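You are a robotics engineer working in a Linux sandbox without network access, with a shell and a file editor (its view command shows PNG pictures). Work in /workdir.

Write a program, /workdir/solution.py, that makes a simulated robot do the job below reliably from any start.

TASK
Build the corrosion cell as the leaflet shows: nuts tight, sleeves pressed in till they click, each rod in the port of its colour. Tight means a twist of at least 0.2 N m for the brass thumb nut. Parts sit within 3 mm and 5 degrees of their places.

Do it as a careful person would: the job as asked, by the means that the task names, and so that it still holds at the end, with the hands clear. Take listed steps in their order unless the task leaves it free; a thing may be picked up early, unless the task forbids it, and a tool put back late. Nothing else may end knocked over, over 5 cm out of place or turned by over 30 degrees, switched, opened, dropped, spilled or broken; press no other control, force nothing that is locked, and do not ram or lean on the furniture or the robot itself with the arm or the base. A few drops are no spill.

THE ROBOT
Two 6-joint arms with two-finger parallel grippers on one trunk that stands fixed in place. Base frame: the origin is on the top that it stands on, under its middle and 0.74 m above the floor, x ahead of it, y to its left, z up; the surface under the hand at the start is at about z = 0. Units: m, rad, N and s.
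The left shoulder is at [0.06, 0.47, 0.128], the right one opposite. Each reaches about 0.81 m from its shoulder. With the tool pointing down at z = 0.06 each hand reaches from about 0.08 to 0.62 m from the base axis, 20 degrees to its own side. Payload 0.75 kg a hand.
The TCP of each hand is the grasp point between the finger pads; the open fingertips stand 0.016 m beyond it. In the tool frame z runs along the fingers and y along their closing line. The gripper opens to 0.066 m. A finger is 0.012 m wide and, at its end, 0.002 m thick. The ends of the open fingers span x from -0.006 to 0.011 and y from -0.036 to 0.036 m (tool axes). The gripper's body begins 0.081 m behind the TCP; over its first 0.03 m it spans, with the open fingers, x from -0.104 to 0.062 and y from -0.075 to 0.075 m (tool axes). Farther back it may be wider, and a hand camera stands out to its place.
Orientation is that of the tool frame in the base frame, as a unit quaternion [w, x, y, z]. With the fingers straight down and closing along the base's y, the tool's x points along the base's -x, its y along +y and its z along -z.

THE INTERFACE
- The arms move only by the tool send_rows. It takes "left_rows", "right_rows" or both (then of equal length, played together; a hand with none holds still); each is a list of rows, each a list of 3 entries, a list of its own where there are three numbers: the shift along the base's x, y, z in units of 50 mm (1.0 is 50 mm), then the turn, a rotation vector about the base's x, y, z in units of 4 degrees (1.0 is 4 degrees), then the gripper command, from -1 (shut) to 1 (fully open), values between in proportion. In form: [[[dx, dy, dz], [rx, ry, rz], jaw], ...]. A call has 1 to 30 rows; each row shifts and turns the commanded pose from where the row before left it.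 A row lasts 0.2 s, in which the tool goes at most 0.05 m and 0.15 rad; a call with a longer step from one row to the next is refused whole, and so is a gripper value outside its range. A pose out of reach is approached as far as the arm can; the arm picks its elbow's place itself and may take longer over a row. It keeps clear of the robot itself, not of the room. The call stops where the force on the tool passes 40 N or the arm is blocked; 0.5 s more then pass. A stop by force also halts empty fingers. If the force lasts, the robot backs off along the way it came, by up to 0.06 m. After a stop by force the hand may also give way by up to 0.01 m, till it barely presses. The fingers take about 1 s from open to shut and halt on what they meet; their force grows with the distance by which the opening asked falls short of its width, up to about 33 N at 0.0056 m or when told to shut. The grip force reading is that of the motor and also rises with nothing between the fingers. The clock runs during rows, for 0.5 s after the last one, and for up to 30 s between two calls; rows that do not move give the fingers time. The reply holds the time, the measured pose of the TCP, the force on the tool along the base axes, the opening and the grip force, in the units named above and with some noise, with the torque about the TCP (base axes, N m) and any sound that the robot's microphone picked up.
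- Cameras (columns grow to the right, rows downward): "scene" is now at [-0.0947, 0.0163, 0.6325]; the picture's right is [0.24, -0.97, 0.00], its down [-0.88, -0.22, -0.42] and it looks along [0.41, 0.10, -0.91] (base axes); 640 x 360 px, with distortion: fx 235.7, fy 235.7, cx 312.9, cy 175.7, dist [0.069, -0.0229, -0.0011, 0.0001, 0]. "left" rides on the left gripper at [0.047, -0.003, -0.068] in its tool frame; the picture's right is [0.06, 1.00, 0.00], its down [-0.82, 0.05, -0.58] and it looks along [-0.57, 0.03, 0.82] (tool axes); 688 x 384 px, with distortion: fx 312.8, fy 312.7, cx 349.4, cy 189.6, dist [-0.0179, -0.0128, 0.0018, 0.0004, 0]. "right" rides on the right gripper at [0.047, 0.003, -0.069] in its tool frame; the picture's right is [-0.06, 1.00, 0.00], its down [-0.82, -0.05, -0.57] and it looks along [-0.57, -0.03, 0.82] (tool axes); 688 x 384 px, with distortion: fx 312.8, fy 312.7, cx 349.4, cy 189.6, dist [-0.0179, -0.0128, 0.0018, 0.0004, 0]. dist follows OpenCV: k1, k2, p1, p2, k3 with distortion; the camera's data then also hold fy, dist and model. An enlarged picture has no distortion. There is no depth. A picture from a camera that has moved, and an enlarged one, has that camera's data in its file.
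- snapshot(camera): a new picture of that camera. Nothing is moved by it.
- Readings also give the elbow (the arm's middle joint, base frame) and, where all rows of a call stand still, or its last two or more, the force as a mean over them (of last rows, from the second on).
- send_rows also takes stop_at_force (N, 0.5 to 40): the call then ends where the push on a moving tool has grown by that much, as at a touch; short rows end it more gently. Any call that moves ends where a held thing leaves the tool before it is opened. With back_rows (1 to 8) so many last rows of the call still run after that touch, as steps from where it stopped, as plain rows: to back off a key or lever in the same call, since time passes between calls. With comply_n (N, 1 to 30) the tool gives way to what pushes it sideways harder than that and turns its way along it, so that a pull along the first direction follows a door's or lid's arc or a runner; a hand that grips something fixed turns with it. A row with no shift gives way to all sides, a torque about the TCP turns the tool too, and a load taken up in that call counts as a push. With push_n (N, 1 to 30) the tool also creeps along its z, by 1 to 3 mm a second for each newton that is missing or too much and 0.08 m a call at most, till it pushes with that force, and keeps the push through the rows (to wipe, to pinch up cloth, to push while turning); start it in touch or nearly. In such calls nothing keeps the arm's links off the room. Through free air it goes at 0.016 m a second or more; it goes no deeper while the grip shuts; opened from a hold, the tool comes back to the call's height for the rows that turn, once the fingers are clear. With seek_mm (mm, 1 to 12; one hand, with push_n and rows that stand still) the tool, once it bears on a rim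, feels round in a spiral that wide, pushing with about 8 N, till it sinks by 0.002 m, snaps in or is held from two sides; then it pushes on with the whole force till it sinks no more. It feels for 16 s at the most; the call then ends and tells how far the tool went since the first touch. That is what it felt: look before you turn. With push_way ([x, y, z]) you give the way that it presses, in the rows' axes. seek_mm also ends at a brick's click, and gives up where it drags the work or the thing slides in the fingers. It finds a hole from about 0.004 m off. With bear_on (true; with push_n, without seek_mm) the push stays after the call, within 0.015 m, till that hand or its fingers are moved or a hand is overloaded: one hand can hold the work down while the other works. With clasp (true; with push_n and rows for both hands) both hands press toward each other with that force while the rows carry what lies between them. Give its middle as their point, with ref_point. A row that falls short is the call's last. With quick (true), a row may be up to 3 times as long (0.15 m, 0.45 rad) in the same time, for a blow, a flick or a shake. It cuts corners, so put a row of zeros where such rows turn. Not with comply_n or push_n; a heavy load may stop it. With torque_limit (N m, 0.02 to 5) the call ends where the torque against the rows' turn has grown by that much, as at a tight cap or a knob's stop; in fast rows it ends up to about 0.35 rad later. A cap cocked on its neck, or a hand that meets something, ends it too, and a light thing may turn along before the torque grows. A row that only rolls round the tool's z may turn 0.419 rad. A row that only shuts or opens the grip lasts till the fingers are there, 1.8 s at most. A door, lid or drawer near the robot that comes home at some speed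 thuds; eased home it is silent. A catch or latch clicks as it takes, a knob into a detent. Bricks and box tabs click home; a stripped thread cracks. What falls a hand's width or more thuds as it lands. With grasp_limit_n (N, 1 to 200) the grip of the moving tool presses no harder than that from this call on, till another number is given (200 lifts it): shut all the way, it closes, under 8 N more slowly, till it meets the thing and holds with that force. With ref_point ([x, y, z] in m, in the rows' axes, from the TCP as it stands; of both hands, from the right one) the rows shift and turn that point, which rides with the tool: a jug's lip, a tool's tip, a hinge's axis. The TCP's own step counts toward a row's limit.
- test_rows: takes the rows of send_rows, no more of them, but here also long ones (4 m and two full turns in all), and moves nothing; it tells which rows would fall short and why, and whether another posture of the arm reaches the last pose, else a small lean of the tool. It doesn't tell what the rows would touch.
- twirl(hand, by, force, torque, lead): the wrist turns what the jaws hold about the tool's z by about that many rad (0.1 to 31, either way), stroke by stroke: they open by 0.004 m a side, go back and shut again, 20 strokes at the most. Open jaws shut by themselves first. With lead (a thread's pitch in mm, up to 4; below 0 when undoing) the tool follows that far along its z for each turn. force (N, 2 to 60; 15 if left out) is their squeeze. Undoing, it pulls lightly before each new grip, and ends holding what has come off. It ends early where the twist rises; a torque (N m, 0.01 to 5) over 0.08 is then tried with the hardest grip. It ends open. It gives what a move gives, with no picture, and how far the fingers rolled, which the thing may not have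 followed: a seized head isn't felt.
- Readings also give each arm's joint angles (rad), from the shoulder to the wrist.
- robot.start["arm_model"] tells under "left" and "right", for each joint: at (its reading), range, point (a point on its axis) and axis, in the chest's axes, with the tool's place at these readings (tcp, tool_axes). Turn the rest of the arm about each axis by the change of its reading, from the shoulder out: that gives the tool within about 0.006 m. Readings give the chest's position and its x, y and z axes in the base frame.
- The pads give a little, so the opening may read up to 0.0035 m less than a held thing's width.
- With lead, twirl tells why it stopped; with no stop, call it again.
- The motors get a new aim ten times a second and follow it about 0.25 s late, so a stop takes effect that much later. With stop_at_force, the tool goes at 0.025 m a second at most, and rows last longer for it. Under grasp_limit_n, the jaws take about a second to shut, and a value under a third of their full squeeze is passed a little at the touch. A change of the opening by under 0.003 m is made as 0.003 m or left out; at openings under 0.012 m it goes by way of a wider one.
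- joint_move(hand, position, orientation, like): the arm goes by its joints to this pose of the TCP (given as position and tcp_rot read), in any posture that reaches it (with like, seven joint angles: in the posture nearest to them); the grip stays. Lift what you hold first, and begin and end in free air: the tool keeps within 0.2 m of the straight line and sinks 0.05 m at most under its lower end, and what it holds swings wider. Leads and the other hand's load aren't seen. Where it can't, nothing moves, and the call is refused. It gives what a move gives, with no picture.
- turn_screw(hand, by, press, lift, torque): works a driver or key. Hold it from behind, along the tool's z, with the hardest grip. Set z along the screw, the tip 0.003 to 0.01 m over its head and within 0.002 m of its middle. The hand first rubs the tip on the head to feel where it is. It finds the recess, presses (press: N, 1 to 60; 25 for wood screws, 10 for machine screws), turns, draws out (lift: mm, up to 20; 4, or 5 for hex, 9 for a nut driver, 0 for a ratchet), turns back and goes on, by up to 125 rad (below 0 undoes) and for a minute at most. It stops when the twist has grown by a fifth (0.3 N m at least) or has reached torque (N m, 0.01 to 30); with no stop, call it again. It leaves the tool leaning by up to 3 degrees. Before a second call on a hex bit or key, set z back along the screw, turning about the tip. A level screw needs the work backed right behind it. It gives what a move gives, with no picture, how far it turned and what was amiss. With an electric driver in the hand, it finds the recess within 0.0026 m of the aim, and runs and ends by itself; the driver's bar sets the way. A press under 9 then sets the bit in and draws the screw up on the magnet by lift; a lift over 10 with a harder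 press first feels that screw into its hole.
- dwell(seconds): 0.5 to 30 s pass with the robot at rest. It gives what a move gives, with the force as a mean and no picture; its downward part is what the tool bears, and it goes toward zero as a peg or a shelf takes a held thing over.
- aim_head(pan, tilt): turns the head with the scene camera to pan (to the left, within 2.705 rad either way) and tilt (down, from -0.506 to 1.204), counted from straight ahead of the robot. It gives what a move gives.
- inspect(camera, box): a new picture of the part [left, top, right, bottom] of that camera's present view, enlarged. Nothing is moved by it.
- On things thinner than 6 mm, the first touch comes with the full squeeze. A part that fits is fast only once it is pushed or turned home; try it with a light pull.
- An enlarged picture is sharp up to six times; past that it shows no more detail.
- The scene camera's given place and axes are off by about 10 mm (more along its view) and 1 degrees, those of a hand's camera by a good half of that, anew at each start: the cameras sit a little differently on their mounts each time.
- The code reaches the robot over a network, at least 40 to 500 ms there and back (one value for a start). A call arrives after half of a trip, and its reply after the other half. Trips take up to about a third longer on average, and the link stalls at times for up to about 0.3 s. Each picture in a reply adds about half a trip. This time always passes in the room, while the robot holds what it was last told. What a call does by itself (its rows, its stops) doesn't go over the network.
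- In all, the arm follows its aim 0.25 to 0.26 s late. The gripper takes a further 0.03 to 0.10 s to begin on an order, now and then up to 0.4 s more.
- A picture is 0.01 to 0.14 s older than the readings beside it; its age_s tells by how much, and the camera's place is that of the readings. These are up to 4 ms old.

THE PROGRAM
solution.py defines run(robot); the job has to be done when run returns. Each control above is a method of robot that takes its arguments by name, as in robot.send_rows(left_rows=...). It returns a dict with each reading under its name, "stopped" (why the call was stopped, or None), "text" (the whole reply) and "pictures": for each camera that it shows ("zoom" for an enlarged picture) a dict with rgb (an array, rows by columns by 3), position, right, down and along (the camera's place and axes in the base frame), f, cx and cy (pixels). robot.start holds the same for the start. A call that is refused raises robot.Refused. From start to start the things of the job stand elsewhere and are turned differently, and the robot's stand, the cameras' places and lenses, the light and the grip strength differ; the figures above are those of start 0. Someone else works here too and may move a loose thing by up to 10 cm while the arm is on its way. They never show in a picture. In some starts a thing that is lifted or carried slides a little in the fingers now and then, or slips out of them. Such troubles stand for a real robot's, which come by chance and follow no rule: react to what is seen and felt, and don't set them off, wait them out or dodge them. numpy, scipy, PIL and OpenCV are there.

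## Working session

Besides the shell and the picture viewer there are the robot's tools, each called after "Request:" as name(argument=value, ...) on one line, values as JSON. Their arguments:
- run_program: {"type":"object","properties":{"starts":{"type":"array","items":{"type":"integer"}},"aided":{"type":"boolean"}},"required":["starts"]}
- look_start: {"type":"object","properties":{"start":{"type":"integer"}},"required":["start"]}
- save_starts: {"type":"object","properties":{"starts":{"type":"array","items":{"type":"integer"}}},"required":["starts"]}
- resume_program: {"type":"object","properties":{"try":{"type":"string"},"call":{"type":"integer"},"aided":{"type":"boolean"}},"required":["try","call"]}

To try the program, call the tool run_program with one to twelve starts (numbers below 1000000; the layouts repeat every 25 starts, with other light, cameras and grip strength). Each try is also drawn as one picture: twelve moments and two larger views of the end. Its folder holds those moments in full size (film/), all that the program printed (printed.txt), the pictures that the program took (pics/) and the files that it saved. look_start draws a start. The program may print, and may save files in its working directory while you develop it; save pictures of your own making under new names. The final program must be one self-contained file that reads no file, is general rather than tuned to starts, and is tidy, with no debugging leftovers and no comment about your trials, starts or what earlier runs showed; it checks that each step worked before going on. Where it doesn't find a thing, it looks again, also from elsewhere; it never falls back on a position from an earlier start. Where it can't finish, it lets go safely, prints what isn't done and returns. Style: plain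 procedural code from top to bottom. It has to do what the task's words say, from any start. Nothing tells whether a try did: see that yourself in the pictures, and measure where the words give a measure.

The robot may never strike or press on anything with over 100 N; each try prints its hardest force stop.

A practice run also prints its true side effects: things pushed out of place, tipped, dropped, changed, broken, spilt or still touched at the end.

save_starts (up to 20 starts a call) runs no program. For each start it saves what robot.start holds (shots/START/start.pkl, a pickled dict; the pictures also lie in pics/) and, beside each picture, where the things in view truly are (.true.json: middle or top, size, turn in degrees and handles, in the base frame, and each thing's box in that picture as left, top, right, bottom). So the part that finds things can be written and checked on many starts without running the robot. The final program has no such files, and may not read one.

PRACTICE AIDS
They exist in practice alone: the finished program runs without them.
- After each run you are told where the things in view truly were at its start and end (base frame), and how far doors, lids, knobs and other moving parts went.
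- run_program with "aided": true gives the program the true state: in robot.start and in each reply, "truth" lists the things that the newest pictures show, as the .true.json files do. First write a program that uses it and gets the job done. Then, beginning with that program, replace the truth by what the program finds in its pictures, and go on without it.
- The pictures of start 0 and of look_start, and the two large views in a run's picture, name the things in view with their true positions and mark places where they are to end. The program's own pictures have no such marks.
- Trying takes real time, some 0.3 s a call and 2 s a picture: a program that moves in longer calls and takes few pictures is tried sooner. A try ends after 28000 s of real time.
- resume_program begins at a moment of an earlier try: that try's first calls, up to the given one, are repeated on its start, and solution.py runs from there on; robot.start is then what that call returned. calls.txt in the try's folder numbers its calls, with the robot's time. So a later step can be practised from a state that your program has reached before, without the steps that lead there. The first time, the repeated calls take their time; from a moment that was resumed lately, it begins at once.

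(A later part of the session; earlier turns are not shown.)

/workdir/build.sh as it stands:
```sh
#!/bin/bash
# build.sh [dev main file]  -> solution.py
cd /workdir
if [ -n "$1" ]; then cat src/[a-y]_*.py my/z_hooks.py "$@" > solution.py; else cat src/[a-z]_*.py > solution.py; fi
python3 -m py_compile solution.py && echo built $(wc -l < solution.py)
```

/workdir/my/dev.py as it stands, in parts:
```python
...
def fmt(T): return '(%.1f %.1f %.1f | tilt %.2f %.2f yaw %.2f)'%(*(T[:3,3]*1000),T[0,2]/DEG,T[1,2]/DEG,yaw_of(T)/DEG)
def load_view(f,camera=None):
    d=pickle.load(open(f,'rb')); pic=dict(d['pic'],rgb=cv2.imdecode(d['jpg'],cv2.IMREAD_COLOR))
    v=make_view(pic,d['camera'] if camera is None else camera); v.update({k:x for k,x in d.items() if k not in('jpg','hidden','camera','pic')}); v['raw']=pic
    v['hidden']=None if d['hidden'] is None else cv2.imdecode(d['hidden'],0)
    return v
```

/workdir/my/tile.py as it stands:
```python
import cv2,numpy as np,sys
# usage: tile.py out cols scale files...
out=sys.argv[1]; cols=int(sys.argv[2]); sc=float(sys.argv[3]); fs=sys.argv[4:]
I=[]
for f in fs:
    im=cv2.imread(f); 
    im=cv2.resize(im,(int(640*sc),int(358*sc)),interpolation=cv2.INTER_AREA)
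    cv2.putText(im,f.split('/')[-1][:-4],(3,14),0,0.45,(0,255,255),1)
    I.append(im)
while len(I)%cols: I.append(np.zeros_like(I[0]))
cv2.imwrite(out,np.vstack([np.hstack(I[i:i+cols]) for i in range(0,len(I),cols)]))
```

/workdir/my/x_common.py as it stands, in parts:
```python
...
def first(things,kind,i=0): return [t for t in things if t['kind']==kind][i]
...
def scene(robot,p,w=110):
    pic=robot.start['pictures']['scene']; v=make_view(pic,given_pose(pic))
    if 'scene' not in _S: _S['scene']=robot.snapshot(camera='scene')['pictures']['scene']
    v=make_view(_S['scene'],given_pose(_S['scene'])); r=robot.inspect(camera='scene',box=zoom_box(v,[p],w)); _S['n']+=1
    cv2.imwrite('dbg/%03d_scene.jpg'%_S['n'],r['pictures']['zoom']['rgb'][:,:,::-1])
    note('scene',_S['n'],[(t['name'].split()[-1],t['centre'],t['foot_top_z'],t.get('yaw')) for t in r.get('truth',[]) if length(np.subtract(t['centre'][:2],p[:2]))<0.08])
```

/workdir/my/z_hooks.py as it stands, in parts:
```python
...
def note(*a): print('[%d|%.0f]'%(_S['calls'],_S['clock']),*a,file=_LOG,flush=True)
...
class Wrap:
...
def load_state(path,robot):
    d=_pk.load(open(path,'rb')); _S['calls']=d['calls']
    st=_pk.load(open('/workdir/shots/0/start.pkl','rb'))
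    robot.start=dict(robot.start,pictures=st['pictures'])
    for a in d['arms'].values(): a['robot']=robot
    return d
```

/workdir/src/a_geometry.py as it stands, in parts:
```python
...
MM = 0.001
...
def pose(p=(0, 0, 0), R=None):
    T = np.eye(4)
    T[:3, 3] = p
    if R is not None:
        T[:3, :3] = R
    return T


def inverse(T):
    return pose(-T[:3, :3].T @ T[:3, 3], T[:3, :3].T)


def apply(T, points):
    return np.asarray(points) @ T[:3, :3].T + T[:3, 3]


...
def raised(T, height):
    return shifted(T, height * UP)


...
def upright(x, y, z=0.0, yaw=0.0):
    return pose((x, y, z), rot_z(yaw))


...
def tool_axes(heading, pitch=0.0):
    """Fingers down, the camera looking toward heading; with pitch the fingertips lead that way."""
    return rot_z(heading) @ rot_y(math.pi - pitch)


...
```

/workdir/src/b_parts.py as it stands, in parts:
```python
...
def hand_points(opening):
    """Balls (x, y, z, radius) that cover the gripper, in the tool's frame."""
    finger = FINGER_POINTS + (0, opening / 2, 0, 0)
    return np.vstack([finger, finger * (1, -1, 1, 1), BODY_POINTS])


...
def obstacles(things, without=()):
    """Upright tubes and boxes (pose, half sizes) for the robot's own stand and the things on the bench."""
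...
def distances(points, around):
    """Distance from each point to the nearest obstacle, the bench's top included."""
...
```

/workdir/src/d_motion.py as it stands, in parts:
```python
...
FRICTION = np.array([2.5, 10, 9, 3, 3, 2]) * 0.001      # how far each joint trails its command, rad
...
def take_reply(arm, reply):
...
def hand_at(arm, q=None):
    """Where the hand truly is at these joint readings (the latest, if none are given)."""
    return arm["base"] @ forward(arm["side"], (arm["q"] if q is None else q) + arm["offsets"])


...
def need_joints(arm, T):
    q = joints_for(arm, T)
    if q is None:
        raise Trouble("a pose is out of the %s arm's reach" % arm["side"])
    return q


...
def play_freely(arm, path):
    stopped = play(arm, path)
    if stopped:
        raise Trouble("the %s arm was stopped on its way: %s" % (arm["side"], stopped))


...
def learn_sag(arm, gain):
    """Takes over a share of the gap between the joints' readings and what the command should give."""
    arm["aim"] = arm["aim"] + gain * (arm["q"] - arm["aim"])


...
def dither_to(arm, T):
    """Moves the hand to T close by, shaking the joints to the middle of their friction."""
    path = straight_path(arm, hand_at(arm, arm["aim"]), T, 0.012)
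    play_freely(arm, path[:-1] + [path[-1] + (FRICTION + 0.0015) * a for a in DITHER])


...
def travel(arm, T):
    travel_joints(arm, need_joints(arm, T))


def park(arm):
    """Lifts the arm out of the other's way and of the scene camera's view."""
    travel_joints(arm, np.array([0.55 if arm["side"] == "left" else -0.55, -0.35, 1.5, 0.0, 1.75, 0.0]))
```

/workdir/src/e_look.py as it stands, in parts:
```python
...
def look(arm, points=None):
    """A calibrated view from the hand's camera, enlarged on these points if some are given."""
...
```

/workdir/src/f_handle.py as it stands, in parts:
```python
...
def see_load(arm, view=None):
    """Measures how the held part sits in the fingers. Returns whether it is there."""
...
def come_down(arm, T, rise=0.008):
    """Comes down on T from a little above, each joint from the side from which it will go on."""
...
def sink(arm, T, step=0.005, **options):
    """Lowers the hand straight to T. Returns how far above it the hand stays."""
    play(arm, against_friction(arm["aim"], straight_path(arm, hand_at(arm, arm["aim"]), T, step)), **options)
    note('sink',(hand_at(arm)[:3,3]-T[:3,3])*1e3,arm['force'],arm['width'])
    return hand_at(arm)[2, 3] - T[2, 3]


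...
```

Request:
run_program(starts=[4,13], aided=true)

```text
start 4: the program crashed; ended at 106 s after 44 calls; force stops 0; side effects: none; picture: runs/011_start4/film.png
truly, at the start (base frame, m): cell stand middle [0.242, -0.028, 0.06], turned -92.0 degrees; glass jar middle [0.167, 0.173, 0.041], turned -104.0 degrees; orange rim gasket middle [0.354, 0.145, 0.006], turned -102.0 degrees; white cell lid middle [0.286, 0.358, 0.014], turned 43.0 degrees; green specimen rod middle [0.388, -0.201, 0.077], turned -89.0 degrees; purple gas tube middle [0.389, -0.293, 0.068], turned -89.0 degrees; red graphite rod middle [0.385, -0.063, 0.068], turned -89.0 degrees; red graphite rod middle [0.388, -0.247, 0.068], turned -89.0 degrees; blue reference electrode middle [0.387, -0.155, 0.068], turned -89.0 degrees; yellow temperature probe middle [0.386, -0.109, 0.068], turned -89.0 degrees; brass thumb nut middle [0.309, -0.187, 0.008], turned -150.0 degrees; brass thumb nut middle [0.378, -0.375, 0.008], turned 164.0 degrees; brass thumb nut middle [0.168, -0.333, 0.008], turned 53.0 degrees; black port sleeve middle [0.126, -0.077, 0.012], turned 99.0 degrees; black port sleeve middle [0.393, -0.506, 0.012], turned -110.0 degrees; black port sleeve middle [0.547, -0.245, 0.012], turned 79.0 degrees
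truly, at the end (base frame, m): cell stand middle [0.242, -0.028, 0.06], turned -92.0 degrees; glass jar middle [0.172, 0.175, 0.041], turned -103.0 degrees; orange rim gasket middle [0.354, 0.145, 0.006], turned -102.0 degrees; white cell lid middle [0.286, 0.358, 0.014], turned 43.0 degrees; green specimen rod middle [0.388, -0.201, 0.077], turned -89.0 degrees; purple gas tube middle [0.389, -0.293, 0.068], turned -89.0 degrees; red graphite rod middle [0.385, -0.063, 0.068], turned -89.0 degrees; red graphite rod middle [0.388, -0.247, 0.068], turned -89.0 degrees; blue reference electrode middle [0.387, -0.155, 0.068], turned -89.0 degrees; yellow temperature probe middle [0.386, -0.109, 0.068], turned -89.0 degrees; brass thumb nut middle [0.309, -0.187, 0.008], turned -150.0 degrees; brass thumb nut middle [0.378, -0.375, 0.008], turned 164.0 degrees; brass thumb nut middle [0.168, -0.333, 0.008], turned 53.0 degrees; black port sleeve middle [0.126, -0.077, 0.012], turned 99.0 degrees; black port sleeve middle [0.393, -0.506, 0.012], turned -110.0 degrees; black port sleeve middle [0.547, -0.245, 0.012], turned 79.0 degrees
Traceback (most recent call last):
  File "solution.py", line 1068, in run
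    jar=first(things,'jar'); simple(robot,[L],jar,raised(stand['pose'],0.012),0.125,0.008)
                             ~~~~~~^^^^^^^^^^^^^^^^^^^^^^^^^^^^^^^^^^^^^^^^^^^^^^^^^^^^^^^
  File "solution.py", line 1058, in simple
    pick(arm,part,how)
    ~~~~^^^^^^^^^^^^^^
  File "solution.py", line 963, in pick
    glide(arm, raised(hand_at(arm), LIFT[kind]), 0.01)
    ~~~~~^^^^^^^^^^^^^^^^^^^^^^^^^^^^^^^^^^^^^^^^^^^^^
  File "solution.py", line 608, in glide
    play_freely(arm, against_friction(arm["aim"], straight_path(arm, hand_at(arm, arm["aim"]), T, step)))
    ~~~~~~~~~~~^^^^^^^^^^^^^^^^^^^^^^^^^^^^^^^^^^^^^^^^^^^^^^^^^^^^^^^^^^^^^^^^^^^^^^^^^^^^^^^^^^^^^^^^^^
  File "solution.py", line 579, in play_freely
    raise Trouble("the %s arm was stopped on its way: %s" % (arm["side"], stopped))
<run_path>.Trouble: the left arm was stopped on its way: stopped in row 6 (left hand): the held thing left the tool; the commanded pose is now the measured one

start 13: the program ran to its end; ended at 219 s after 109 calls; force stops 0; side effects: none; picture: runs/011_start13/film.png
truly, at the start (base frame, m): cell stand middle [0.33, 0.0, 0.06], turned -90.0 degrees; glass jar middle [0.15, 0.142, 0.041], turned -61.0 degrees; orange rim gasket middle [0.391, 0.158, 0.006], turned -80.0 degrees; white cell lid middle [0.369, 0.351, 0.014], turned -45.0 degrees; green specimen rod middle [0.413, -0.28, 0.077], turned -82.0 degrees; purple gas tube middle [0.426, -0.371, 0.068], turned -82.0 degrees; red graphite rod middle [0.393, -0.143, 0.068], turned -82.0 degrees; red graphite rod middle [0.419, -0.325, 0.068], turned -82.0 degrees; blue reference electrode middle [0.406, -0.234, 0.068], turned -82.0 degrees; yellow temperature probe middle [0.4, -0.189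, 0.068], turned -82.0 degrees; brass thumb nut middle [0.453, 0.028, 0.008], turned -74.0 degrees; brass thumb nut middle [0.568, -0.234, 0.008], turned -37.0 degrees; brass thumb nut middle [0.305, -0.174, 0.008], turned 173.0 degrees; black port sleeve middle [0.155, -0.004, 0.012], turned 126.0 degrees; black port sleeve middle [0.276, -0.385, 0.012], turned 156.0 degrees; black port sleeve middle [0.276, -0.29, 0.012], turned 116.0 degrees
truly, at the end (base frame, m): cell stand middle [0.33, 0.0, 0.06], turned -90.0 degrees; glass jar middle [0.33, -0.001, 0.05], turned -10.0 degrees; orange rim gasket middle [0.329, -0.001, 0.089], turned -100.0 degrees; white cell lid middle [0.369, 0.351, 0.014], turned -45.0 degrees; green specimen rod middle [0.413, -0.28, 0.077], turned -82.0 degrees; purple gas tube middle [0.426, -0.371, 0.068], turned -82.0 degrees; red graphite rod middle [0.393, -0.143, 0.068], turned -82.0 degrees; red graphite rod middle [0.419, -0.325, 0.068], turned -82.0 degrees; blue reference electrode middle [0.406, -0.234, 0.068], turned -82.0 degrees; yellow temperature probe middle [0.4, -0.189, 0.068], turned -82.0 degrees; brass thumb nut middle [0.453, 0.028, 0.008], turned -74.0 degrees; brass thumb nut middle [0.568, -0.234, 0.008], turned -37.0 degrees; brass thumb nut middle [0.305, -0.174, 0.008], turned 173.0 degrees; black port sleeve middle [0.155, -0.004, 0.012], turned 126.0 degrees; black port sleeve middle [0.276, -0.385, 0.012], turned 156.0 degrees; black port sleeve middle [0.276, -0.29, 0.012], turned 116.0 degrees
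```

```bash
cd /workdir && sed -n '/STATE cal/,$p' runs/011_start4/log.txt | cut -c1-260; sed -n '/STATE cal/,$p' runs/011_start13/log.txt | cut -c1-300; python3 my/tile.py my/a.png 4 0.56 $(ls runs/011_start13/dbg/*.jpg | tail -n +12) $(ls runs/011_start4/dbg/*.jpg | tail -n 2)
```

```text
[34|87] STATE cal call 34
[34|87] plan jar 0.5820780165499749 left [300.02   0.    57.3 ]
[36|92] measure jar 12 (171.6 173.9 -0.3 | tilt -0.0 -0.0 yaw -14.0) 0.59 was (167.0 173.0 0.0 | tilt 0.0 0.0 yaw -14.0)
[38|97] at grasp (3.2 -0.7 1.6 | tilt 0.1 0.1 yaw 0.1)
[42|102] measure jar 13 (171.6 174.1 0.1 | tilt -0.1 0.1 yaw -14.0) 0.58 was (171.6 173.9 -0.3 | tilt 0.0 0.0 yaw -14.0)
[42|102] settled (-1.1 -0.1 1.6 | tilt 0.1 -0.2 yaw 0.1)
[43|104] closed 0.0036 32.8 (0.7 0.3 0.3 | tilt 0.2 -0.1 yaw -0.2)
[44|106]    > send_rows {} F [1.1, -2.5, -0.3] w 0.0 | stopped in row 6 (left hand): the held thing left the tool; the commanded pose is now the measured one
[34|87] STATE cal call 34
[34|87] plan jar 0.6642452375148811 left [300.02   0.    57.3 ]
[36|93] measure jar 12 (157.1 141.2 -0.6 | tilt -0.0 0.1 yaw 29.0) 0.61 was (150.0 142.0 0.0 | tilt 0.0 0.0 yaw 29.0)
[38|98] at grasp (2.7 1.1 -2.7 | tilt -0.2 0.1 yaw 0.1)
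[41|101] measure jar 13 (156.3 140.3 0.4 | tilt 0.1 0.0 yaw 29.0) 0.52 was (157.1 141.2 -0.6 | tilt 0.0 0.0 yaw 29.0)
[41|101] settled (-0.8 -0.1 -0.5 | tilt -0.1 0.0 yaw -0.2)
[42|104] closed 0.0045 30.9 (-0.6 0.1 -0.5 | tilt -0.2 0.1 yaw -0.3)
[44|106] load jar 14 0.59 [ 0.46  1.23 -0.39 -0.28 -0.52  0.45] (158.0 141.1 35.8 | tilt -0.3 -0.4 yaw 28.6)
[46|112] load jar 15 0.61 [ 0.49  0.69 -0.79 -0.28  0.04  0.41] (335.5 -4.8 135.8 | tilt -0.9 -1.1 yaw 78.8)
[49|119] line_up [ 5.08  4.19 -3.87  0.29 -0.58  0.2 ]
[51|122] line_up [-0.57 -1.09  0.68  0.07  0.22  0.16]
[53|126] line_up [-0.6  -0.89  0.08  0.01  0.18 -0.24]
[55|129] line_up [ 0.01 -1.2   1.33  0.09 -0.05  0.09]
[57|132] line_up [ 0.12  0.36 -1.24  0.21 -0.04  0.09]
[58|132] load jar 16 0.67 [-0.25  0.04  2.79 -0.29  0.28 -0.15] (334.2 -3.2 15.7 | tilt 0.4 -0.4 yaw 79.4)
[60|132] scene 17 [('stand', [0.33, 0.0, 0.06], [0.0, 0.12], -90.0), ('jar', [0.33, 0.0, 0.058], [0.017, 0.1], -11.0)]
[61|137] sink [-0.69  0.38 -2.38] [ 3.7 -5.5 -1.9] 0.0045
[62|138] sink [-0.69  0.38 -2.38] [ 3.63 -5.51 -2.78] 0.0045
[63|140] sink [-0.07  0.31  0.05] [ 0.6 -0.4 -2.8] 0.0045
[64|141] sink [ 0.25 -0.21  4.06] [0.3 0.3 3.2] 0.0045
[65|141] load jar 18 0.65 [ 0.29  0.05 -0.8  -0.61  0.95  0.22] (333.0 -3.2 8.2 | tilt 0.7 -0.6 yaw 79.1)
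[68|148] put (0.2 1.5 -3.8 | tilt -0.4 -0.8 yaw -0.0)
[69|148] scene 19 [('stand', [0.33, 0.0, 0.06], [0.0, 0.12], -90.0), ('jar', [0.33, -0.001, 0.05], [0.009, 0.091], -11.0)]
[71|152] measure jar 20 (333.5 -4.9 7.5 | tilt 0.7 -0.6 yaw 79.1) 0.63 was (333.0 -3.2 8.2 | tilt 0.7 -0.6 yaw 79.1)
[71|152] STATE jar call 71
[71|152] plan gasket 2.0696259727497335 left [300.02   0.   -57.3 ]
[73|158] measure gasket 21 (397.2 153.3 -0.1 | tilt -0.0 -0.0 yaw 10.0) 0.92 was (391.0 158.0 0.0 | tilt 0.0 0.0 yaw 10.0)
[75|163] at grasp (1.6 -0.5 1.1 | tilt 0.3 -0.1 yaw -0.1)
[78|166] measure gasket 22 (397.4 153.5 -0.1 | tilt -0.1 -0.1 yaw 10.0) 0.97 was (397.2 153.3 -0.1 | tilt 0.0 0.0 yaw 10.0)
[78|166] settled (0.2 -0.2 -0.6 | tilt 0.2 -0.1 yaw -0.3)
[79|168] closed 0.0111 31.2 (-0.2 0.3 -0.1 | tilt -0.0 0.1 yaw -0.1)
[81|171] load gasket 23 0.88 [ 0.23 -0.65  0.62 -0.4  -0.17 -0.22] (395.6 154.9 36.1 | tilt 0.0 -0.5 yaw 10.3)
[83|177] load gasket 24 0.89 [ 0.08 -0.02  0.1  -0.1   0.09 -0.06] (335.6 -7.0 126.7 | tilt 0.2 -0.4 yaw -10.7)
[86|182] line_up [ 0.8   0.22  7.55 -0.63 -0.44  0.15]
[88|185] line_up [-1.02  0.54  1.47 -0.07  0.09  0.01]
[90|189] line_up [-0.1  -0.12 -2.66  0.02  0.26 -0.28]
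[92|192] line_up [ 1.37 -0.56 -0.86 -0.07  0.    0.03]
[94|195] line_up [-0.22 -0.65  1.91  0.15 -0.06  0.08]
[95|195] load gasket 25 0.90 [ 0.18  0.02 -0.02 -0.15 -0.03 -0.12] (333.2 -5.3 96.6 | tilt -0.3 -0.1 yaw -10.7)
[96|195] scene 26 [('stand', [0.33, 0.0, 0.06], [0.0, 0.12], -90.0), ('jar', [0.33, -0.001, 0.05], [0.009, 0.091], -11.0), ('gasket', [0.329, -0.002, 0.102], [0.097, 0.108], -100.0)]
[97|199] sink [-0.44  0.53  1.3 ] [  3.8 -11.2   8.2] 0.0111
[98|201] sink [-0.07  0.43  6.07] [ 2.5 -6.6  9.9] 0.0111
[99|202] sink [-0.1   0.52  9.77] [-7.  14.6  4. ] 0.0111
[100|204] sink [-0.26  0.11 14.14] [-2.9  5.  12.7] 0.0111
[101|204] load gasket 27 0.88 [ 0.23 -0.04 -0.14 -0.99  0.49 -0.16] (332.6 -4.8 89.6 | tilt -1.4 0.4 yaw -10.5)
[104|210] put (-0.9 -0.0 7.0 | tilt -1.4 0.2 yaw 0.4)
[105|210] scene 28 [('stand', [0.33, 0.0, 0.06], [0.0, 0.12], -90.0), ('jar', [0.33, -0.001, 0.05], [0.009, 0.091], -10.0), ('gasket', [0.329, -0.001, 0.089], [0.083, 0.094], -100.0)]
[107|214] measure gasket 29 (333.5 -4.0 87.3 | tilt -1.4 0.4 yaw -10.5) 0.31 was (332.6 -4.8 89.6 | tilt -1.4 0.4 yaw -10.5)
[109|218] measure gasket 30 (332.9 -1.2 88.9 | tilt -1.4 0.4 yaw -10.5) 0.23 was (332.6 -4.8 89.6 | tilt -1.4 0.4 yaw -10.5)
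[109|218] STATE gasket call 109
```

View /workdir/my/a.png

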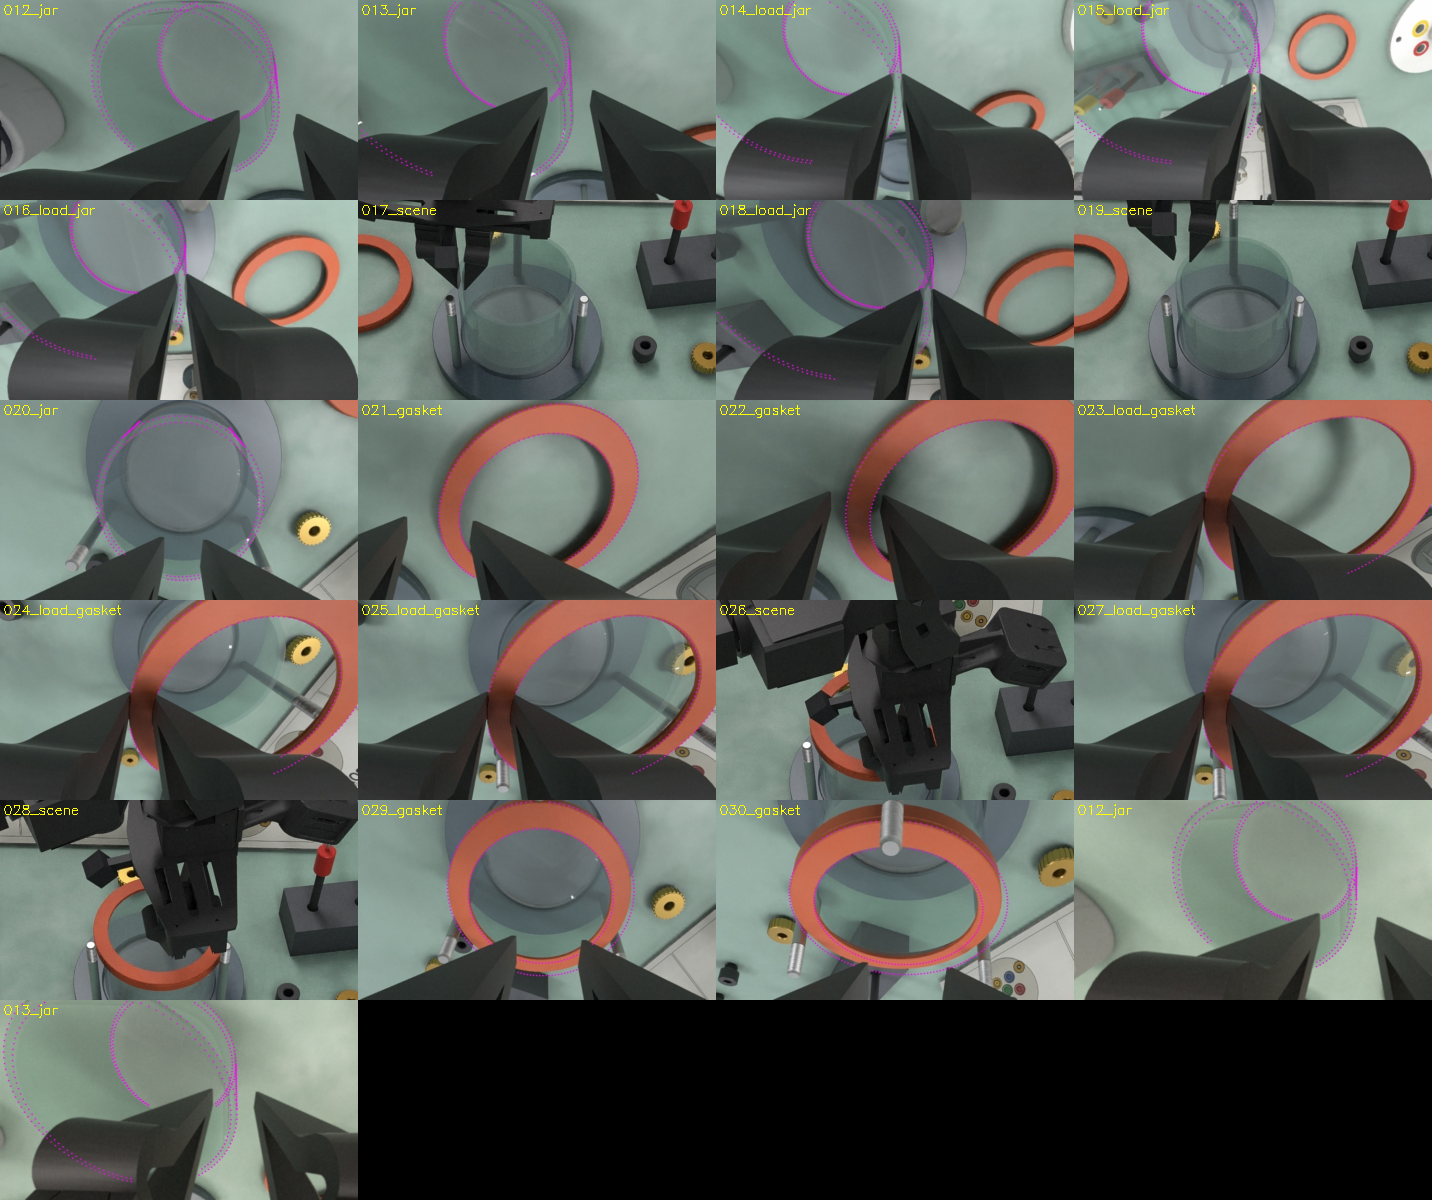

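```bash
cd /workdir && tail -8 runs/011_start4/calls.txt | cut -c1-250; ls runs/011_start4/film; cat > my/t6.py <<'EOF'
exec(open('/workdir/my/dev.py').read())
d=pickle.load(open('/workdir/runs/011_start13/state_gasket.pkl','rb')); L=d['arms']['left']
for n in ('016_load_jar','025_load_gasket','027_load_gasket'):
    v=load_view('/workdir/runs/011_start13/dbg/%s.pkl'%n); H=v['hand']; print(n,v['q'],H[:3,3]*1e3,H[:3,0],H[:3,2])
    st=[t for t in L['things'] if t['kind']=='stand']; print(fmt(st[0]['pose']))
    b=hand_points(0.011); dd=distances(apply(H,b[:,:3]),obstacles(st))-b[:,3]; print(dd.min(),b[dd.argmin()]*1e3)
EOF
python3 my/t6.py; python3 my/tile.py my/a.png 2 0.7 $(ls runs/011_start4/film/* | tail -n 4)
```

```text
37 95.1 s send_rows
38 97.2 s send_rows
39 98.7 s send_rows
40 100.2 s send_rows
41 101.7 s send_rows
42 102.1 s inspect
43 104.1 s send_rows
44 106.1 s send_rows
00_0s.png
01_14s.png
02_19s.png
03_30s.png
04_36s.png
05_53s.png
06_63s.png
07_76s.png
08_82s.png
09_92s.png
10_99s.png
11_106s.png
016_load_jar [-1.01  0.58  1.17  0.05  1.38 -0.82] [345.66  43.05  93.01] [-0.99  0.15  0.01] [-0.01 -0.01 -1.  ]
(334.4 -3.7 0.0 | tilt 0.00 0.00 yaw -0.88)
0.024804597623237827 [ 21.85 -11.   -39.     3.3 ]
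025_load_gasket [-1.17  0.68  0.92  0.06  1.53  0.28] [284.87 -16.06 115.69] [-0.16  0.99  0.  ] [-0.01  0.   -1.  ]
(334.4 -3.7 0.0 | tilt 0.00 0.00 yaw -0.88)
0.025406402517150446 [-11.65   8.1  -10.     1.56]
027_load_gasket [-1.17  0.66  0.98  0.05  1.47  0.28] [284.22 -15.64 107.69] [-0.16  0.99 -0.02] [-0.   -0.02 -1.  ]
(334.4 -3.7 0.0 | tilt 0.00 0.00 yaw -0.88)
0.023105425233501613 [-14.82   9.   -19.     2.1 ]
```

View /workdir/my/a.png

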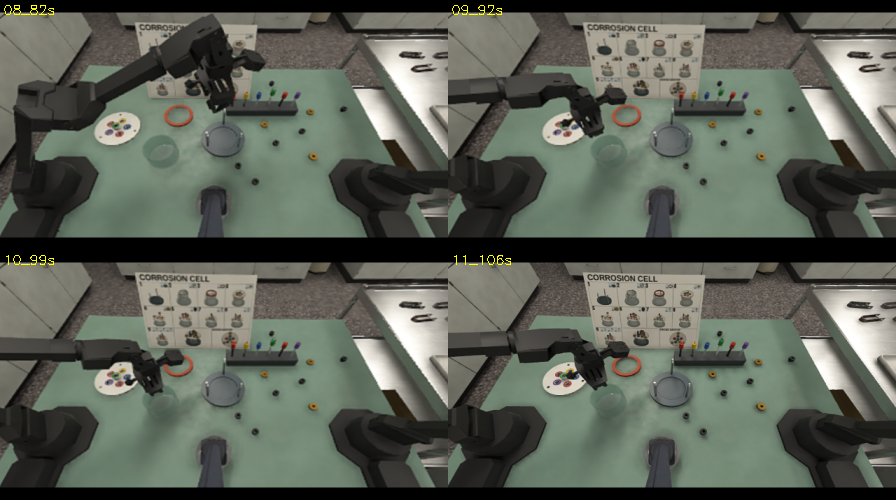

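```bash
cd /workdir && cat > my/x4.py <<'EOF'
exec(open('/workdir/my/x_common.py').read())
def run(robot):
    robot=Wrap(robot); d=load_state('/workdir/runs/011_start4/state_cal.pkl',robot); arms=d['arms']; L=arms['left']; things=L['things']
    take_reply(L,robot.start); L['aim']=L['q'].copy(); L['opening']=0
    jar=first(things,'jar'); jar['pose']=upright(.1716,.1741); L['load']=jar; L['grip']=inverse(hand_at(L))@jar['pose']; T=hand_at(L)
    scene(robot,jar['pose'][:3,3]+(0,0,.05),110); see_load(L)
    for h in range(8,60,8):
        note(sink(L,raised(T,h*MM)),L['reply']['left_grip_force']); see_load(L)
    scene(robot,jar['pose'][:3,3]+(0,0,.08),110)
EOF
./build.sh my/x4.py
```

```text
built 1063
```

Request:
resume_program(try="011_start4", call=43, aided=true)

```text
start 4: the program ran to its end; ended at 124 s after 18 calls; force stops 0; side effects: none; picture: runs/012_start4/film.png
truly, at the start (base frame, m): cell stand middle [0.242, -0.028, 0.06], turned -92.0 degrees; glass jar middle [0.167, 0.173, 0.041], turned -104.0 degrees; orange rim gasket middle [0.354, 0.145, 0.006], turned -102.0 degrees; white cell lid middle [0.286, 0.358, 0.014], turned 43.0 degrees; green specimen rod middle [0.388, -0.201, 0.077], turned -89.0 degrees; purple gas tube middle [0.389, -0.293, 0.068], turned -89.0 degrees; red graphite rod middle [0.385, -0.063, 0.068], turned -89.0 degrees; red graphite rod middle [0.388, -0.247, 0.068], turned -89.0 degrees; blue reference electrode middle [0.387, -0.155, 0.068], turned -89.0 degrees; yellow temperature probe middle [0.386, -0.109, 0.068], turned -89.0 degrees; brass thumb nut middle [0.309, -0.187, 0.008], turned -150.0 degrees; brass thumb nut middle [0.378, -0.375, 0.008], turned 164.0 degrees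; brass thumb nut middle [0.168, -0.333, 0.008], turned 53.0 degrees; black port sleeve middle [0.126, -0.077, 0.012], turned 99.0 degrees; black port sleeve middle [0.393, -0.506, 0.012], turned -110.0 degrees; black port sleeve middle [0.547, -0.245, 0.012], turned 79.0 degrees
truly, at the end (base frame, m): cell stand middle [0.242, -0.028, 0.06], turned -92.0 degrees; glass jar middle [0.17, 0.173, 0.041], turned -104.0 degrees; orange rim gasket middle [0.354, 0.145, 0.006], turned -102.0 degrees; white cell lid middle [0.286, 0.358, 0.014], turned 43.0 degrees; green specimen rod middle [0.388, -0.201, 0.077], turned -89.0 degrees; purple gas tube middle [0.389, -0.293, 0.068], turned -89.0 degrees; red graphite rod middle [0.385, -0.063, 0.068], turned -89.0 degrees; red graphite rod middle [0.388, -0.247, 0.068], turned -89.0 degrees; blue reference electrode middle [0.387, -0.155, 0.068], turned -89.0 degrees; yellow temperature probe middle [0.386, -0.109, 0.068], turned -89.0 degrees; brass thumb nut middle [0.309, -0.187, 0.008], turned -150.0 degrees; brass thumb nut middle [0.378, -0.375, 0.008], turned 164.0 degrees; brass thumb nut middle [0.168, -0.333, 0.008], turned 53.0 degrees; black port sleeve middle [0.126, -0.077, 0.012], turned 99.0 degrees; black port sleeve middle [0.393, -0.506, 0.012], turned -110.0 degrees; black port sleeve middle [0.547, -0.245, 0.012], turned 79.0 degrees
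```

```bash
cd /workdir && cat runs/012_start4/log.txt | cut -c1-260; python3 my/tile.py my/a.png 4 0.5 $(ls runs/012_start4/dbg/*.jpg | head -8)
```

```text
[36|0] scene 1 [('jar', [0.168, 0.173, 0.041], [0.0, 0.082], -104.0)]
[37|0] load jar 2 0.58 [ 0.5   0.92 -0.49  0.07 -0.76  0.39] (172.8 172.6 -0.7 | tilt -0.3 0.8 yaw -0.5)
[38|108] sink [-0.36 -0.22 -2.06] [ 1.4 -2.6 -3.8] 0.0036
[38|108] -0.0020602262056691467 32.8
[39|108] load jar 3 0.52 [ 0.38  0.02 -0.06  0.23  1.11  0.24] (171.5 175.5 4.5 | tilt 0.5 -0.5 yaw -0.7)
[40|110] sink [-1.07  1.16 -1.98] [ 2.3 -4.3 -3.3] 0.0036
[40|110] -0.0019778043981030363 33.6
[41|110] load jar 4 0.53 [ 0.7   0.37 -1.19 -0.9  -0.97  0.47] (171.9 177.4 13.0 | tilt -0.7 -0.1 yaw -1.2)
[42|113]    > send_rows {} F [2.6, -2.9, 0.9] w 0.0 | stopped in row 4 (left hand): the held thing left the tool; the commanded pose is now the measured one
[42|113] sink [ 0.7  -0.8  -1.01] [ 2.6 -2.9  0.9] 0.0
[42|113] -0.0010135129417737088 25.8
[43|113] load jar 5 0.43 [ 0.36  0.15  0.18  0.25 -0.5   0.26] (173.6 174.5 22.6 | tilt -0.8 0.8 yaw -1.3)
[44|116] sink [ 0.01 -1.3   0.18] [ 1.8 -1.8  0.2] 0.0
[44|116] 0.0001843505386413813 25.4
[45|116] load jar 6 0.43 [ 0.1   0.32 -0.17  0.14  2.08  0.14] (172.0 176.6 32.2 | tilt 0.5 -0.9 yaw -1.6)
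[46|118] sink [-0.07  0.06 -1.08] [ 0.2  0.4 -1.2] 0.0
[46|118] -0.0010819825654961868 25.8
[47|118] load jar 7 0.43 [ 0.03 -0.32  0.91  0.15 -0.05 -0.08] (171.4 177.5 38.3 | tilt 0.5 -0.9 yaw -1.4)
[48|120] sink [ 0.4  -0.25 -1.57] [ 1.6 -1.9 -1.8] 0.0
[48|120] -0.0015679638445117855 25.7
[49|120] load jar 8 0.42 [ 0.21 -0.13  3.42  0.24  0.12  0.08] (171.3 177.7 42.2 | tilt 0.7 -0.9 yaw -1.4)
[50|123] sink [-0.23  1.34 -1.01] [-0.4  0.8 -1.7] 0.0
[50|123] -0.001013252757835259 25.4
[51|123] load jar 9 0.41 [ 0.36 -0.28  0.87 -0.01 -0.23  0.14] (170.4 179.1 50.4 | tilt 0.7 -0.7 yaw -1.7)
[52|123] scene 10 [('jar', [0.17, 0.173, 0.041], [0.0, 0.082], -104.0)]
```

View /workdir/my/a.png

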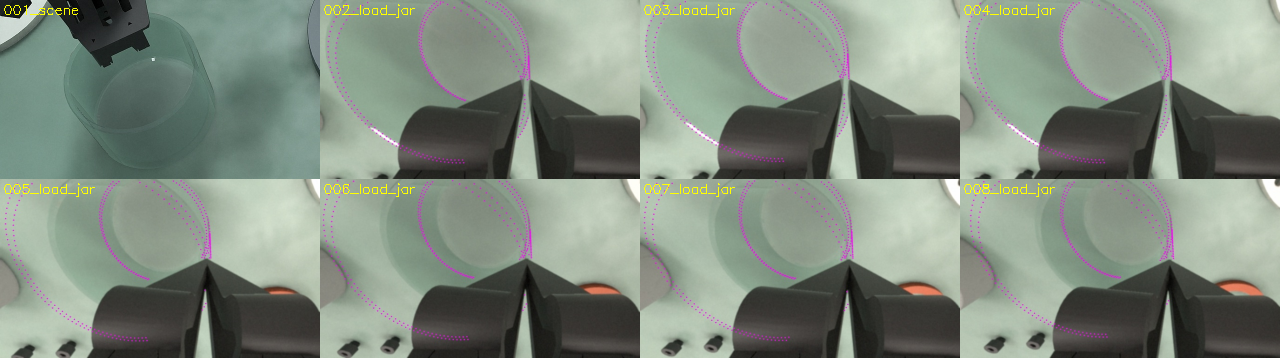

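```bash
cd /workdir
cat > my/x5.py <<'EOF'
exec(open('/workdir/my/x_common.py').read())
def run(robot):
    robot=Wrap(robot); d=load_state('/workdir/runs/011_start13/state_cal.pkl',robot); arms=d['arms']; L,R=arms['left'],arms['right']; things=L['things']
    park(L)
    T=pose((0.33,-0.05,0.2),tool_axes(1.0,0.1)); travel(R,T); goal=need_joints(R,T)
    def rep(name):
        q0=R['q'].copy(); look(R,[(0.33,0,0)]); note(name,(R['q']-goal)*1e3,(hand_at(R)[:3,3]-T[:3,3])*1e3,(q0-R['q'])*1e3)
    come_down(R,T); rep('first'); learn_sag(R,1)
    for i in range(5): come_down(R,T); rep('cd')
    back=need_joints(R,raised(T,0.008))-goal; s=np.sign(back); back=s*np.maximum(abs(back),FRICTION); lead=FRICTION*s; note(back*1e3)
    for i in range(5):
        play_freely(R,[goal+back+2*lead]*3+[goal+back*t-lead for t in np.linspace(1,0,9)]+[goal-lead]*3); rep('slow')
    for i in range(3): robot.dwell(seconds=2); rep('dwell')
    for i in range(8): play_freely(R,[goal-lead-s*0.0005*(i+1)]); rep('step')
    for i in range(16): play_freely(R,[goal-lead-s*0.004+s*0.0015*(i+1)]); rep('back')
    for i in range(5): dither_to(R,T); rep('dither')
EOF
./build.sh my/x5.py
```

```text
built 1070
```

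Request:
resume_program(try="011_start13", call=41)

```text
start 13: the program ran to its end; ended at 227 s after 88 calls; force stops 0; side effects: none; picture: runs/013_start13/film.png
truly, at the start (base frame, m): cell stand middle [0.33, 0.0, 0.06], turned -90.0 degrees; glass jar middle [0.15, 0.142, 0.041], turned -61.0 degrees; orange rim gasket middle [0.391, 0.158, 0.006], turned -80.0 degrees; white cell lid middle [0.369, 0.351, 0.014], turned -45.0 degrees; green specimen rod middle [0.413, -0.28, 0.077], turned -82.0 degrees; purple gas tube middle [0.426, -0.371, 0.068], turned -82.0 degrees; red graphite rod middle [0.393, -0.143, 0.068], turned -82.0 degrees; red graphite rod middle [0.419, -0.325, 0.068], turned -82.0 degrees; blue reference electrode middle [0.406, -0.234, 0.068], turned -82.0 degrees; yellow temperature probe middle [0.4, -0.189, 0.068], turned -82.0 degrees; brass thumb nut middle [0.453, 0.028, 0.008], turned -74.0 degrees; brass thumb nut middle [0.568, -0.234, 0.008], turned -37.0 degrees; brass thumb nut middle [0.305, -0.174, 0.008], turned 173.0 degrees; black port sleeve middle [0.155, -0.004, 0.012], turned 126.0 degrees; black port sleeve middle [0.276, -0.385, 0.012], turned 156.0 degrees; black port sleeve middle [0.276, -0.29, 0.012], turned 116.0 degrees
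truly, at the end (base frame, m): cell stand middle [0.33, 0.0, 0.06], turned -90.0 degrees; glass jar middle [0.2, 0.183, 0.041], turned -61.0 degrees; orange rim gasket middle [0.391, 0.158, 0.006], turned -80.0 degrees; white cell lid middle [0.369, 0.351, 0.014], turned -45.0 degrees; green specimen rod middle [0.413, -0.28, 0.077], turned -82.0 degrees; purple gas tube middle [0.426, -0.371, 0.068], turned -82.0 degrees; red graphite rod middle [0.393, -0.143, 0.068], turned -82.0 degrees; red graphite rod middle [0.419, -0.325, 0.068], turned -82.0 degrees; blue reference electrode middle [0.406, -0.234, 0.068], turned -82.0 degrees; yellow temperature probe middle [0.4, -0.189, 0.068], turned -82.0 degrees; brass thumb nut middle [0.453, 0.028, 0.008], turned -74.0 degrees; brass thumb nut middle [0.568, -0.234, 0.008], turned -37.0 degrees; brass thumb nut middle [0.305, -0.174, 0.008], turned 173.0 degrees; black port sleeve middle [0.155, -0.004, 0.012], turned 126.0 degrees; black port sleeve middle [0.276, -0.385, 0.012], turned 156.0 degrees; black port sleeve middle [0.276, -0.29, 0.012], turned 116.0 degrees
```

```bash
cd /workdir && cat runs/013_start13/log.txt | grep -v '>' | cut -c1-130
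```

```text
[38|117] first [ 0.79 14.66 -2.81  3.45  0.27 -0.76] [-0.13  1.81 -6.44] [-0.07 -1.97  3.99 -2.32 -0.76  0.39]
[40|120] cd [ 0.37  2.72 -3.9  -1.71  0.1   1.26] [ 0.6   0.64 -0.12] [ 0.35 -2.31  2.02 -0.22 -0.58 -0.09]
[42|124] cd [-0.02  3.37 -7.72 -1.17  5.05  4.19] [0.52 0.36 0.68] [ 0.74  0.12  2.77 -0.76 -0.93  1.58]
[44|127] cd [-0.69  2.33 -1.47  1.74  1.58 -0.51] [ 0.06  0.09 -0.73] [ 1.41 -1.91  5.72 -2.14 -2.06  0.15]
[46|130] cd [-2.66  3.41  2.87  1.27 -6.35 -1.05] [ 1.44  0.26 -2.49] [ 1.84 -2.99  2.92 -1.67 -1.81  0.69]
[48|133] cd [-3.03  0.64  2.52  2.31 -4.28 -3.75] [ 1.13 -0.19 -1.04] [ 2.21 -1.76  3.27 -1.17 -0.81  1.85]
[48|133] [  0.    10.   -32.01  -3.    28.75   2.  ]
[50|138] slow [-3.18  5.53 -5.8  -0.71  7.53  1.91] [ 1.41 -1.01 -1.06] [ 2.37 -2.04  2.38 -1.22  1.19  0.79]
[52|142] slow [-3.    3.28 -2.07 -3.13  4.66  2.24] [ 1.6  -1.43 -1.07] [ 2.18 -2.86  1.72 -0.33 -0.55  0.46]
[54|147] slow [-0.34  3.31 -0.29 -1.52  0.66  4.63] [ 0.48 -0.13 -1.57] [ 1.06  0.18  1.47 -1.95  0.39  1.14]
[56|152] slow [-0.65  0.75  3.42 -0.81 -4.36  4.28] [ 0.58  0.   -1.38] [ 1.37 -1.86  2.37 -1.12 -2.26  1.49]
[58|156] slow [-0.95  3.6   0.48 -2.18  2.15  1.24] [ 0.63 -0.71 -1.99] [ 1.67 -3.18  5.31 -1.29 -1.11 -0.07]
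[60|160] dwell [-1.    1.56  2.3  -1.96  1.27  1.16] [ 0.45 -0.94 -1.53] [ 0.05  2.04 -1.83 -0.22  0.88  0.08]
[62|164] dwell [-1.37 -0.85  5.06 -2.03  0.09  0.84] [ 0.39 -1.4  -1.19] [ 0.37  2.41 -2.76  0.07  1.18  0.32]
[64|167] dwell [-1.46 -2.3   5.93 -1.86 -0.42  0.75] [ 0.32 -1.54 -0.73] [ 0.1   1.45 -0.87 -0.17  0.51  0.09]
[66|169] step [-1.4  -2.29  4.73  0.12 -1.49  0.97] [ 0.19 -0.95 -0.33] [ 2.12 -1.89  4.13 -2.05 -2.06  0.2 ]
[68|171] step [-1.39 -3.08  5.27  0.27 -1.7   1.06] [ 0.1  -1.03 -0.11] [ 2.11 -2.64  5.12 -2.2  -1.85  0.11]
[70|173] step [-1.43 -3.77  5.91  0.38 -2.92  1.08] [ 0.14 -0.96  0.05] [ 0.62 -1.95  4.48 -0.78 -2.16  0.09]
[72|174] step [-1.57 -4.28  6.36  0.47 -3.19  0.97] [ 0.15 -1.04  0.17] [ 0.75 -1.43  4.02 -0.87 -1.9   0.2 ]
[74|176] step [ -1.43  -6.16  14.67   4.06 -10.5   -6.5 ] [-0.59 -0.74 -1.4 ] [ 0.62 -2.62  3.39 -2.93 -0.72 -0.  ]
[76|178] step [ -1.42  -7.06  15.37   4.2  -10.96  -6.4 ] [-0.67 -0.8  -1.16] [ 0.61 -1.73  2.69 -1.54 -0.27 -0.11]
[78|180] step [ -1.57  -7.69  15.64   4.3  -11.18  -6.46] [-0.65 -0.87 -0.93] [ 0.75 -2.63  2.42 -1.63 -0.04 -0.04]
[80|182] step [ -1.91  -8.32  15.54   4.45 -11.48  -6.55] [-0.51 -0.92 -0.58] [ 1.1  -2.    4.05 -1.78  0.25  0.05]
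[82|184] back [ -1.95  -8.69  14.71   4.58 -11.13  -6.53] [-0.49 -0.87 -0.14] [ 1.14 -1.63  4.88 -1.91 -0.09  0.03]
[84|185] back [ -2.    -9.37  15.04   4.5  -11.47  -7.01] [-0.48 -0.93  0.1 ] [ 1.19 -2.49  3.01 -1.83  0.24  0.51]
[86|187] back [ -2.1   -9.84  14.43   4.7  -11.09  -1.92] [-0.47 -0.93  0.52] [ 1.28 -2.02  3.63 -2.03 -0.13  1.55]
[88|189] back [ -2.08 -10.14  13.49   4.64 -10.6   -1.87] [-0.45 -0.9   0.96] [ 1.27 -1.72  4.56 -1.97 -0.63  1.5 ]
[90|191] back [-2.13 -9.27 11.38  4.32 -9.98 -1.76] [-0.2  -0.68  1.2 ] [ 1.32 -2.58  3.62 -1.65 -1.24  1.39]
[92|192] back [ -2.34 -10.06   9.13  -0.42  -4.29   5.77] [ 0.25 -1.92  2.18] [ 1.53 -3.33  4.32 -1.52 -2.33  0.  ]
[94|194] back [ -2.2  -10.05   8.04  -0.56  -4.     5.94] [ 0.28 -1.79  2.53] [ 1.38 -3.34  3.89 -1.38 -1.09 -0.17]
[96|196] back [ -1.73 -10.34   7.19  -4.47  -1.5    6.23] [ 0.55 -2.39  2.89] [ 0.92 -3.05  3.2  -2.07 -2.05 -0.46]
[98|198] back [ -1.69 -10.55   6.45  -4.61  -1.1    6.25] [ 0.57 -2.37  3.22] [ 0.87 -2.84  3.94 -1.93 -2.45 -0.48]
[100|200] back [ -1.83 -10.45   5.94  -4.72  -0.97   6.16] [ 0.69 -2.36  3.34] [ 1.02 -1.4   2.92 -1.82  0.49 -0.39]
[102|202] back [-2.32 -9.91  4.63 -8.83 -0.49 12.27] [ 1.67 -2.79  3.48] [ 1.5  -3.48  4.22 -2.31 -3.06  1.17]
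[104|204] back [-2.16 -9.84  4.46 -9.   -0.9  12.35] [ 1.7  -2.67  3.51] [ 1.34 -2.01  4.39 -2.14 -2.65  1.09]
[106|205] back [-2.19 -4.13 -6.55 -9.94  8.85 12.36] [ 2.08 -2.45  3.98] [ 1.37 -1.59  4.67 -1.2  -0.13  1.08]
[108|207] back [ -2.32  -3.8   -7.4  -10.06   9.47  12.22] [ 2.18 -2.46  4.08] [ 1.51 -1.92  3.98 -1.08 -0.76  1.22]
[110|209] back [ -2.35  -3.22  -8.33 -10.23   9.8   12.31] [ 2.3  -2.37  4.08] [ 1.53 -2.5   3.38 -0.91 -1.09  1.13]
[112|211] back [ -2.36  -2.81  -8.77 -18.34  10.48  18.11] [ 3.64 -3.28  4.02] [ 1.54 -1.38  3.81 -2.   -1.77  1.46]
[114|214] dither [-2.38 -3.84 -4.07 -1.74 -2.4  -2.51] [ 1.78 -0.08  3.27] [ 1.57 -0.34  2.19 -0.19 -1.16  0.61]
[116|217] dither [-3.65 -1.99  4.17 -1.01 -7.55 -5.05] [ 2.04 -0.57 -0.18] [ 1.3  -2.2   1.62 -0.92 -0.61  1.61]
[118|220] dither [-3.09 -2.61 -5.3  -0.65 -1.95 -3.03] [2.01 0.03 3.04] [ 0.74 -1.57  3.42 -1.28 -1.61  1.13]
[120|223] dither [ -5.22  -4.19   9.27  -1.91 -11.15  -2.95] [ 2.66 -1.38 -0.64] [ 1.34 -1.53  2.65 -1.55 -0.08  1.05]
[122|226] dither [ -3.47  -3.42 -10.73  -3.52   4.51   1.3 ] [ 2.43 -0.73  5.05] [ 1.12 -2.3   2.71 -3.02 -1.93 -0.13]
```

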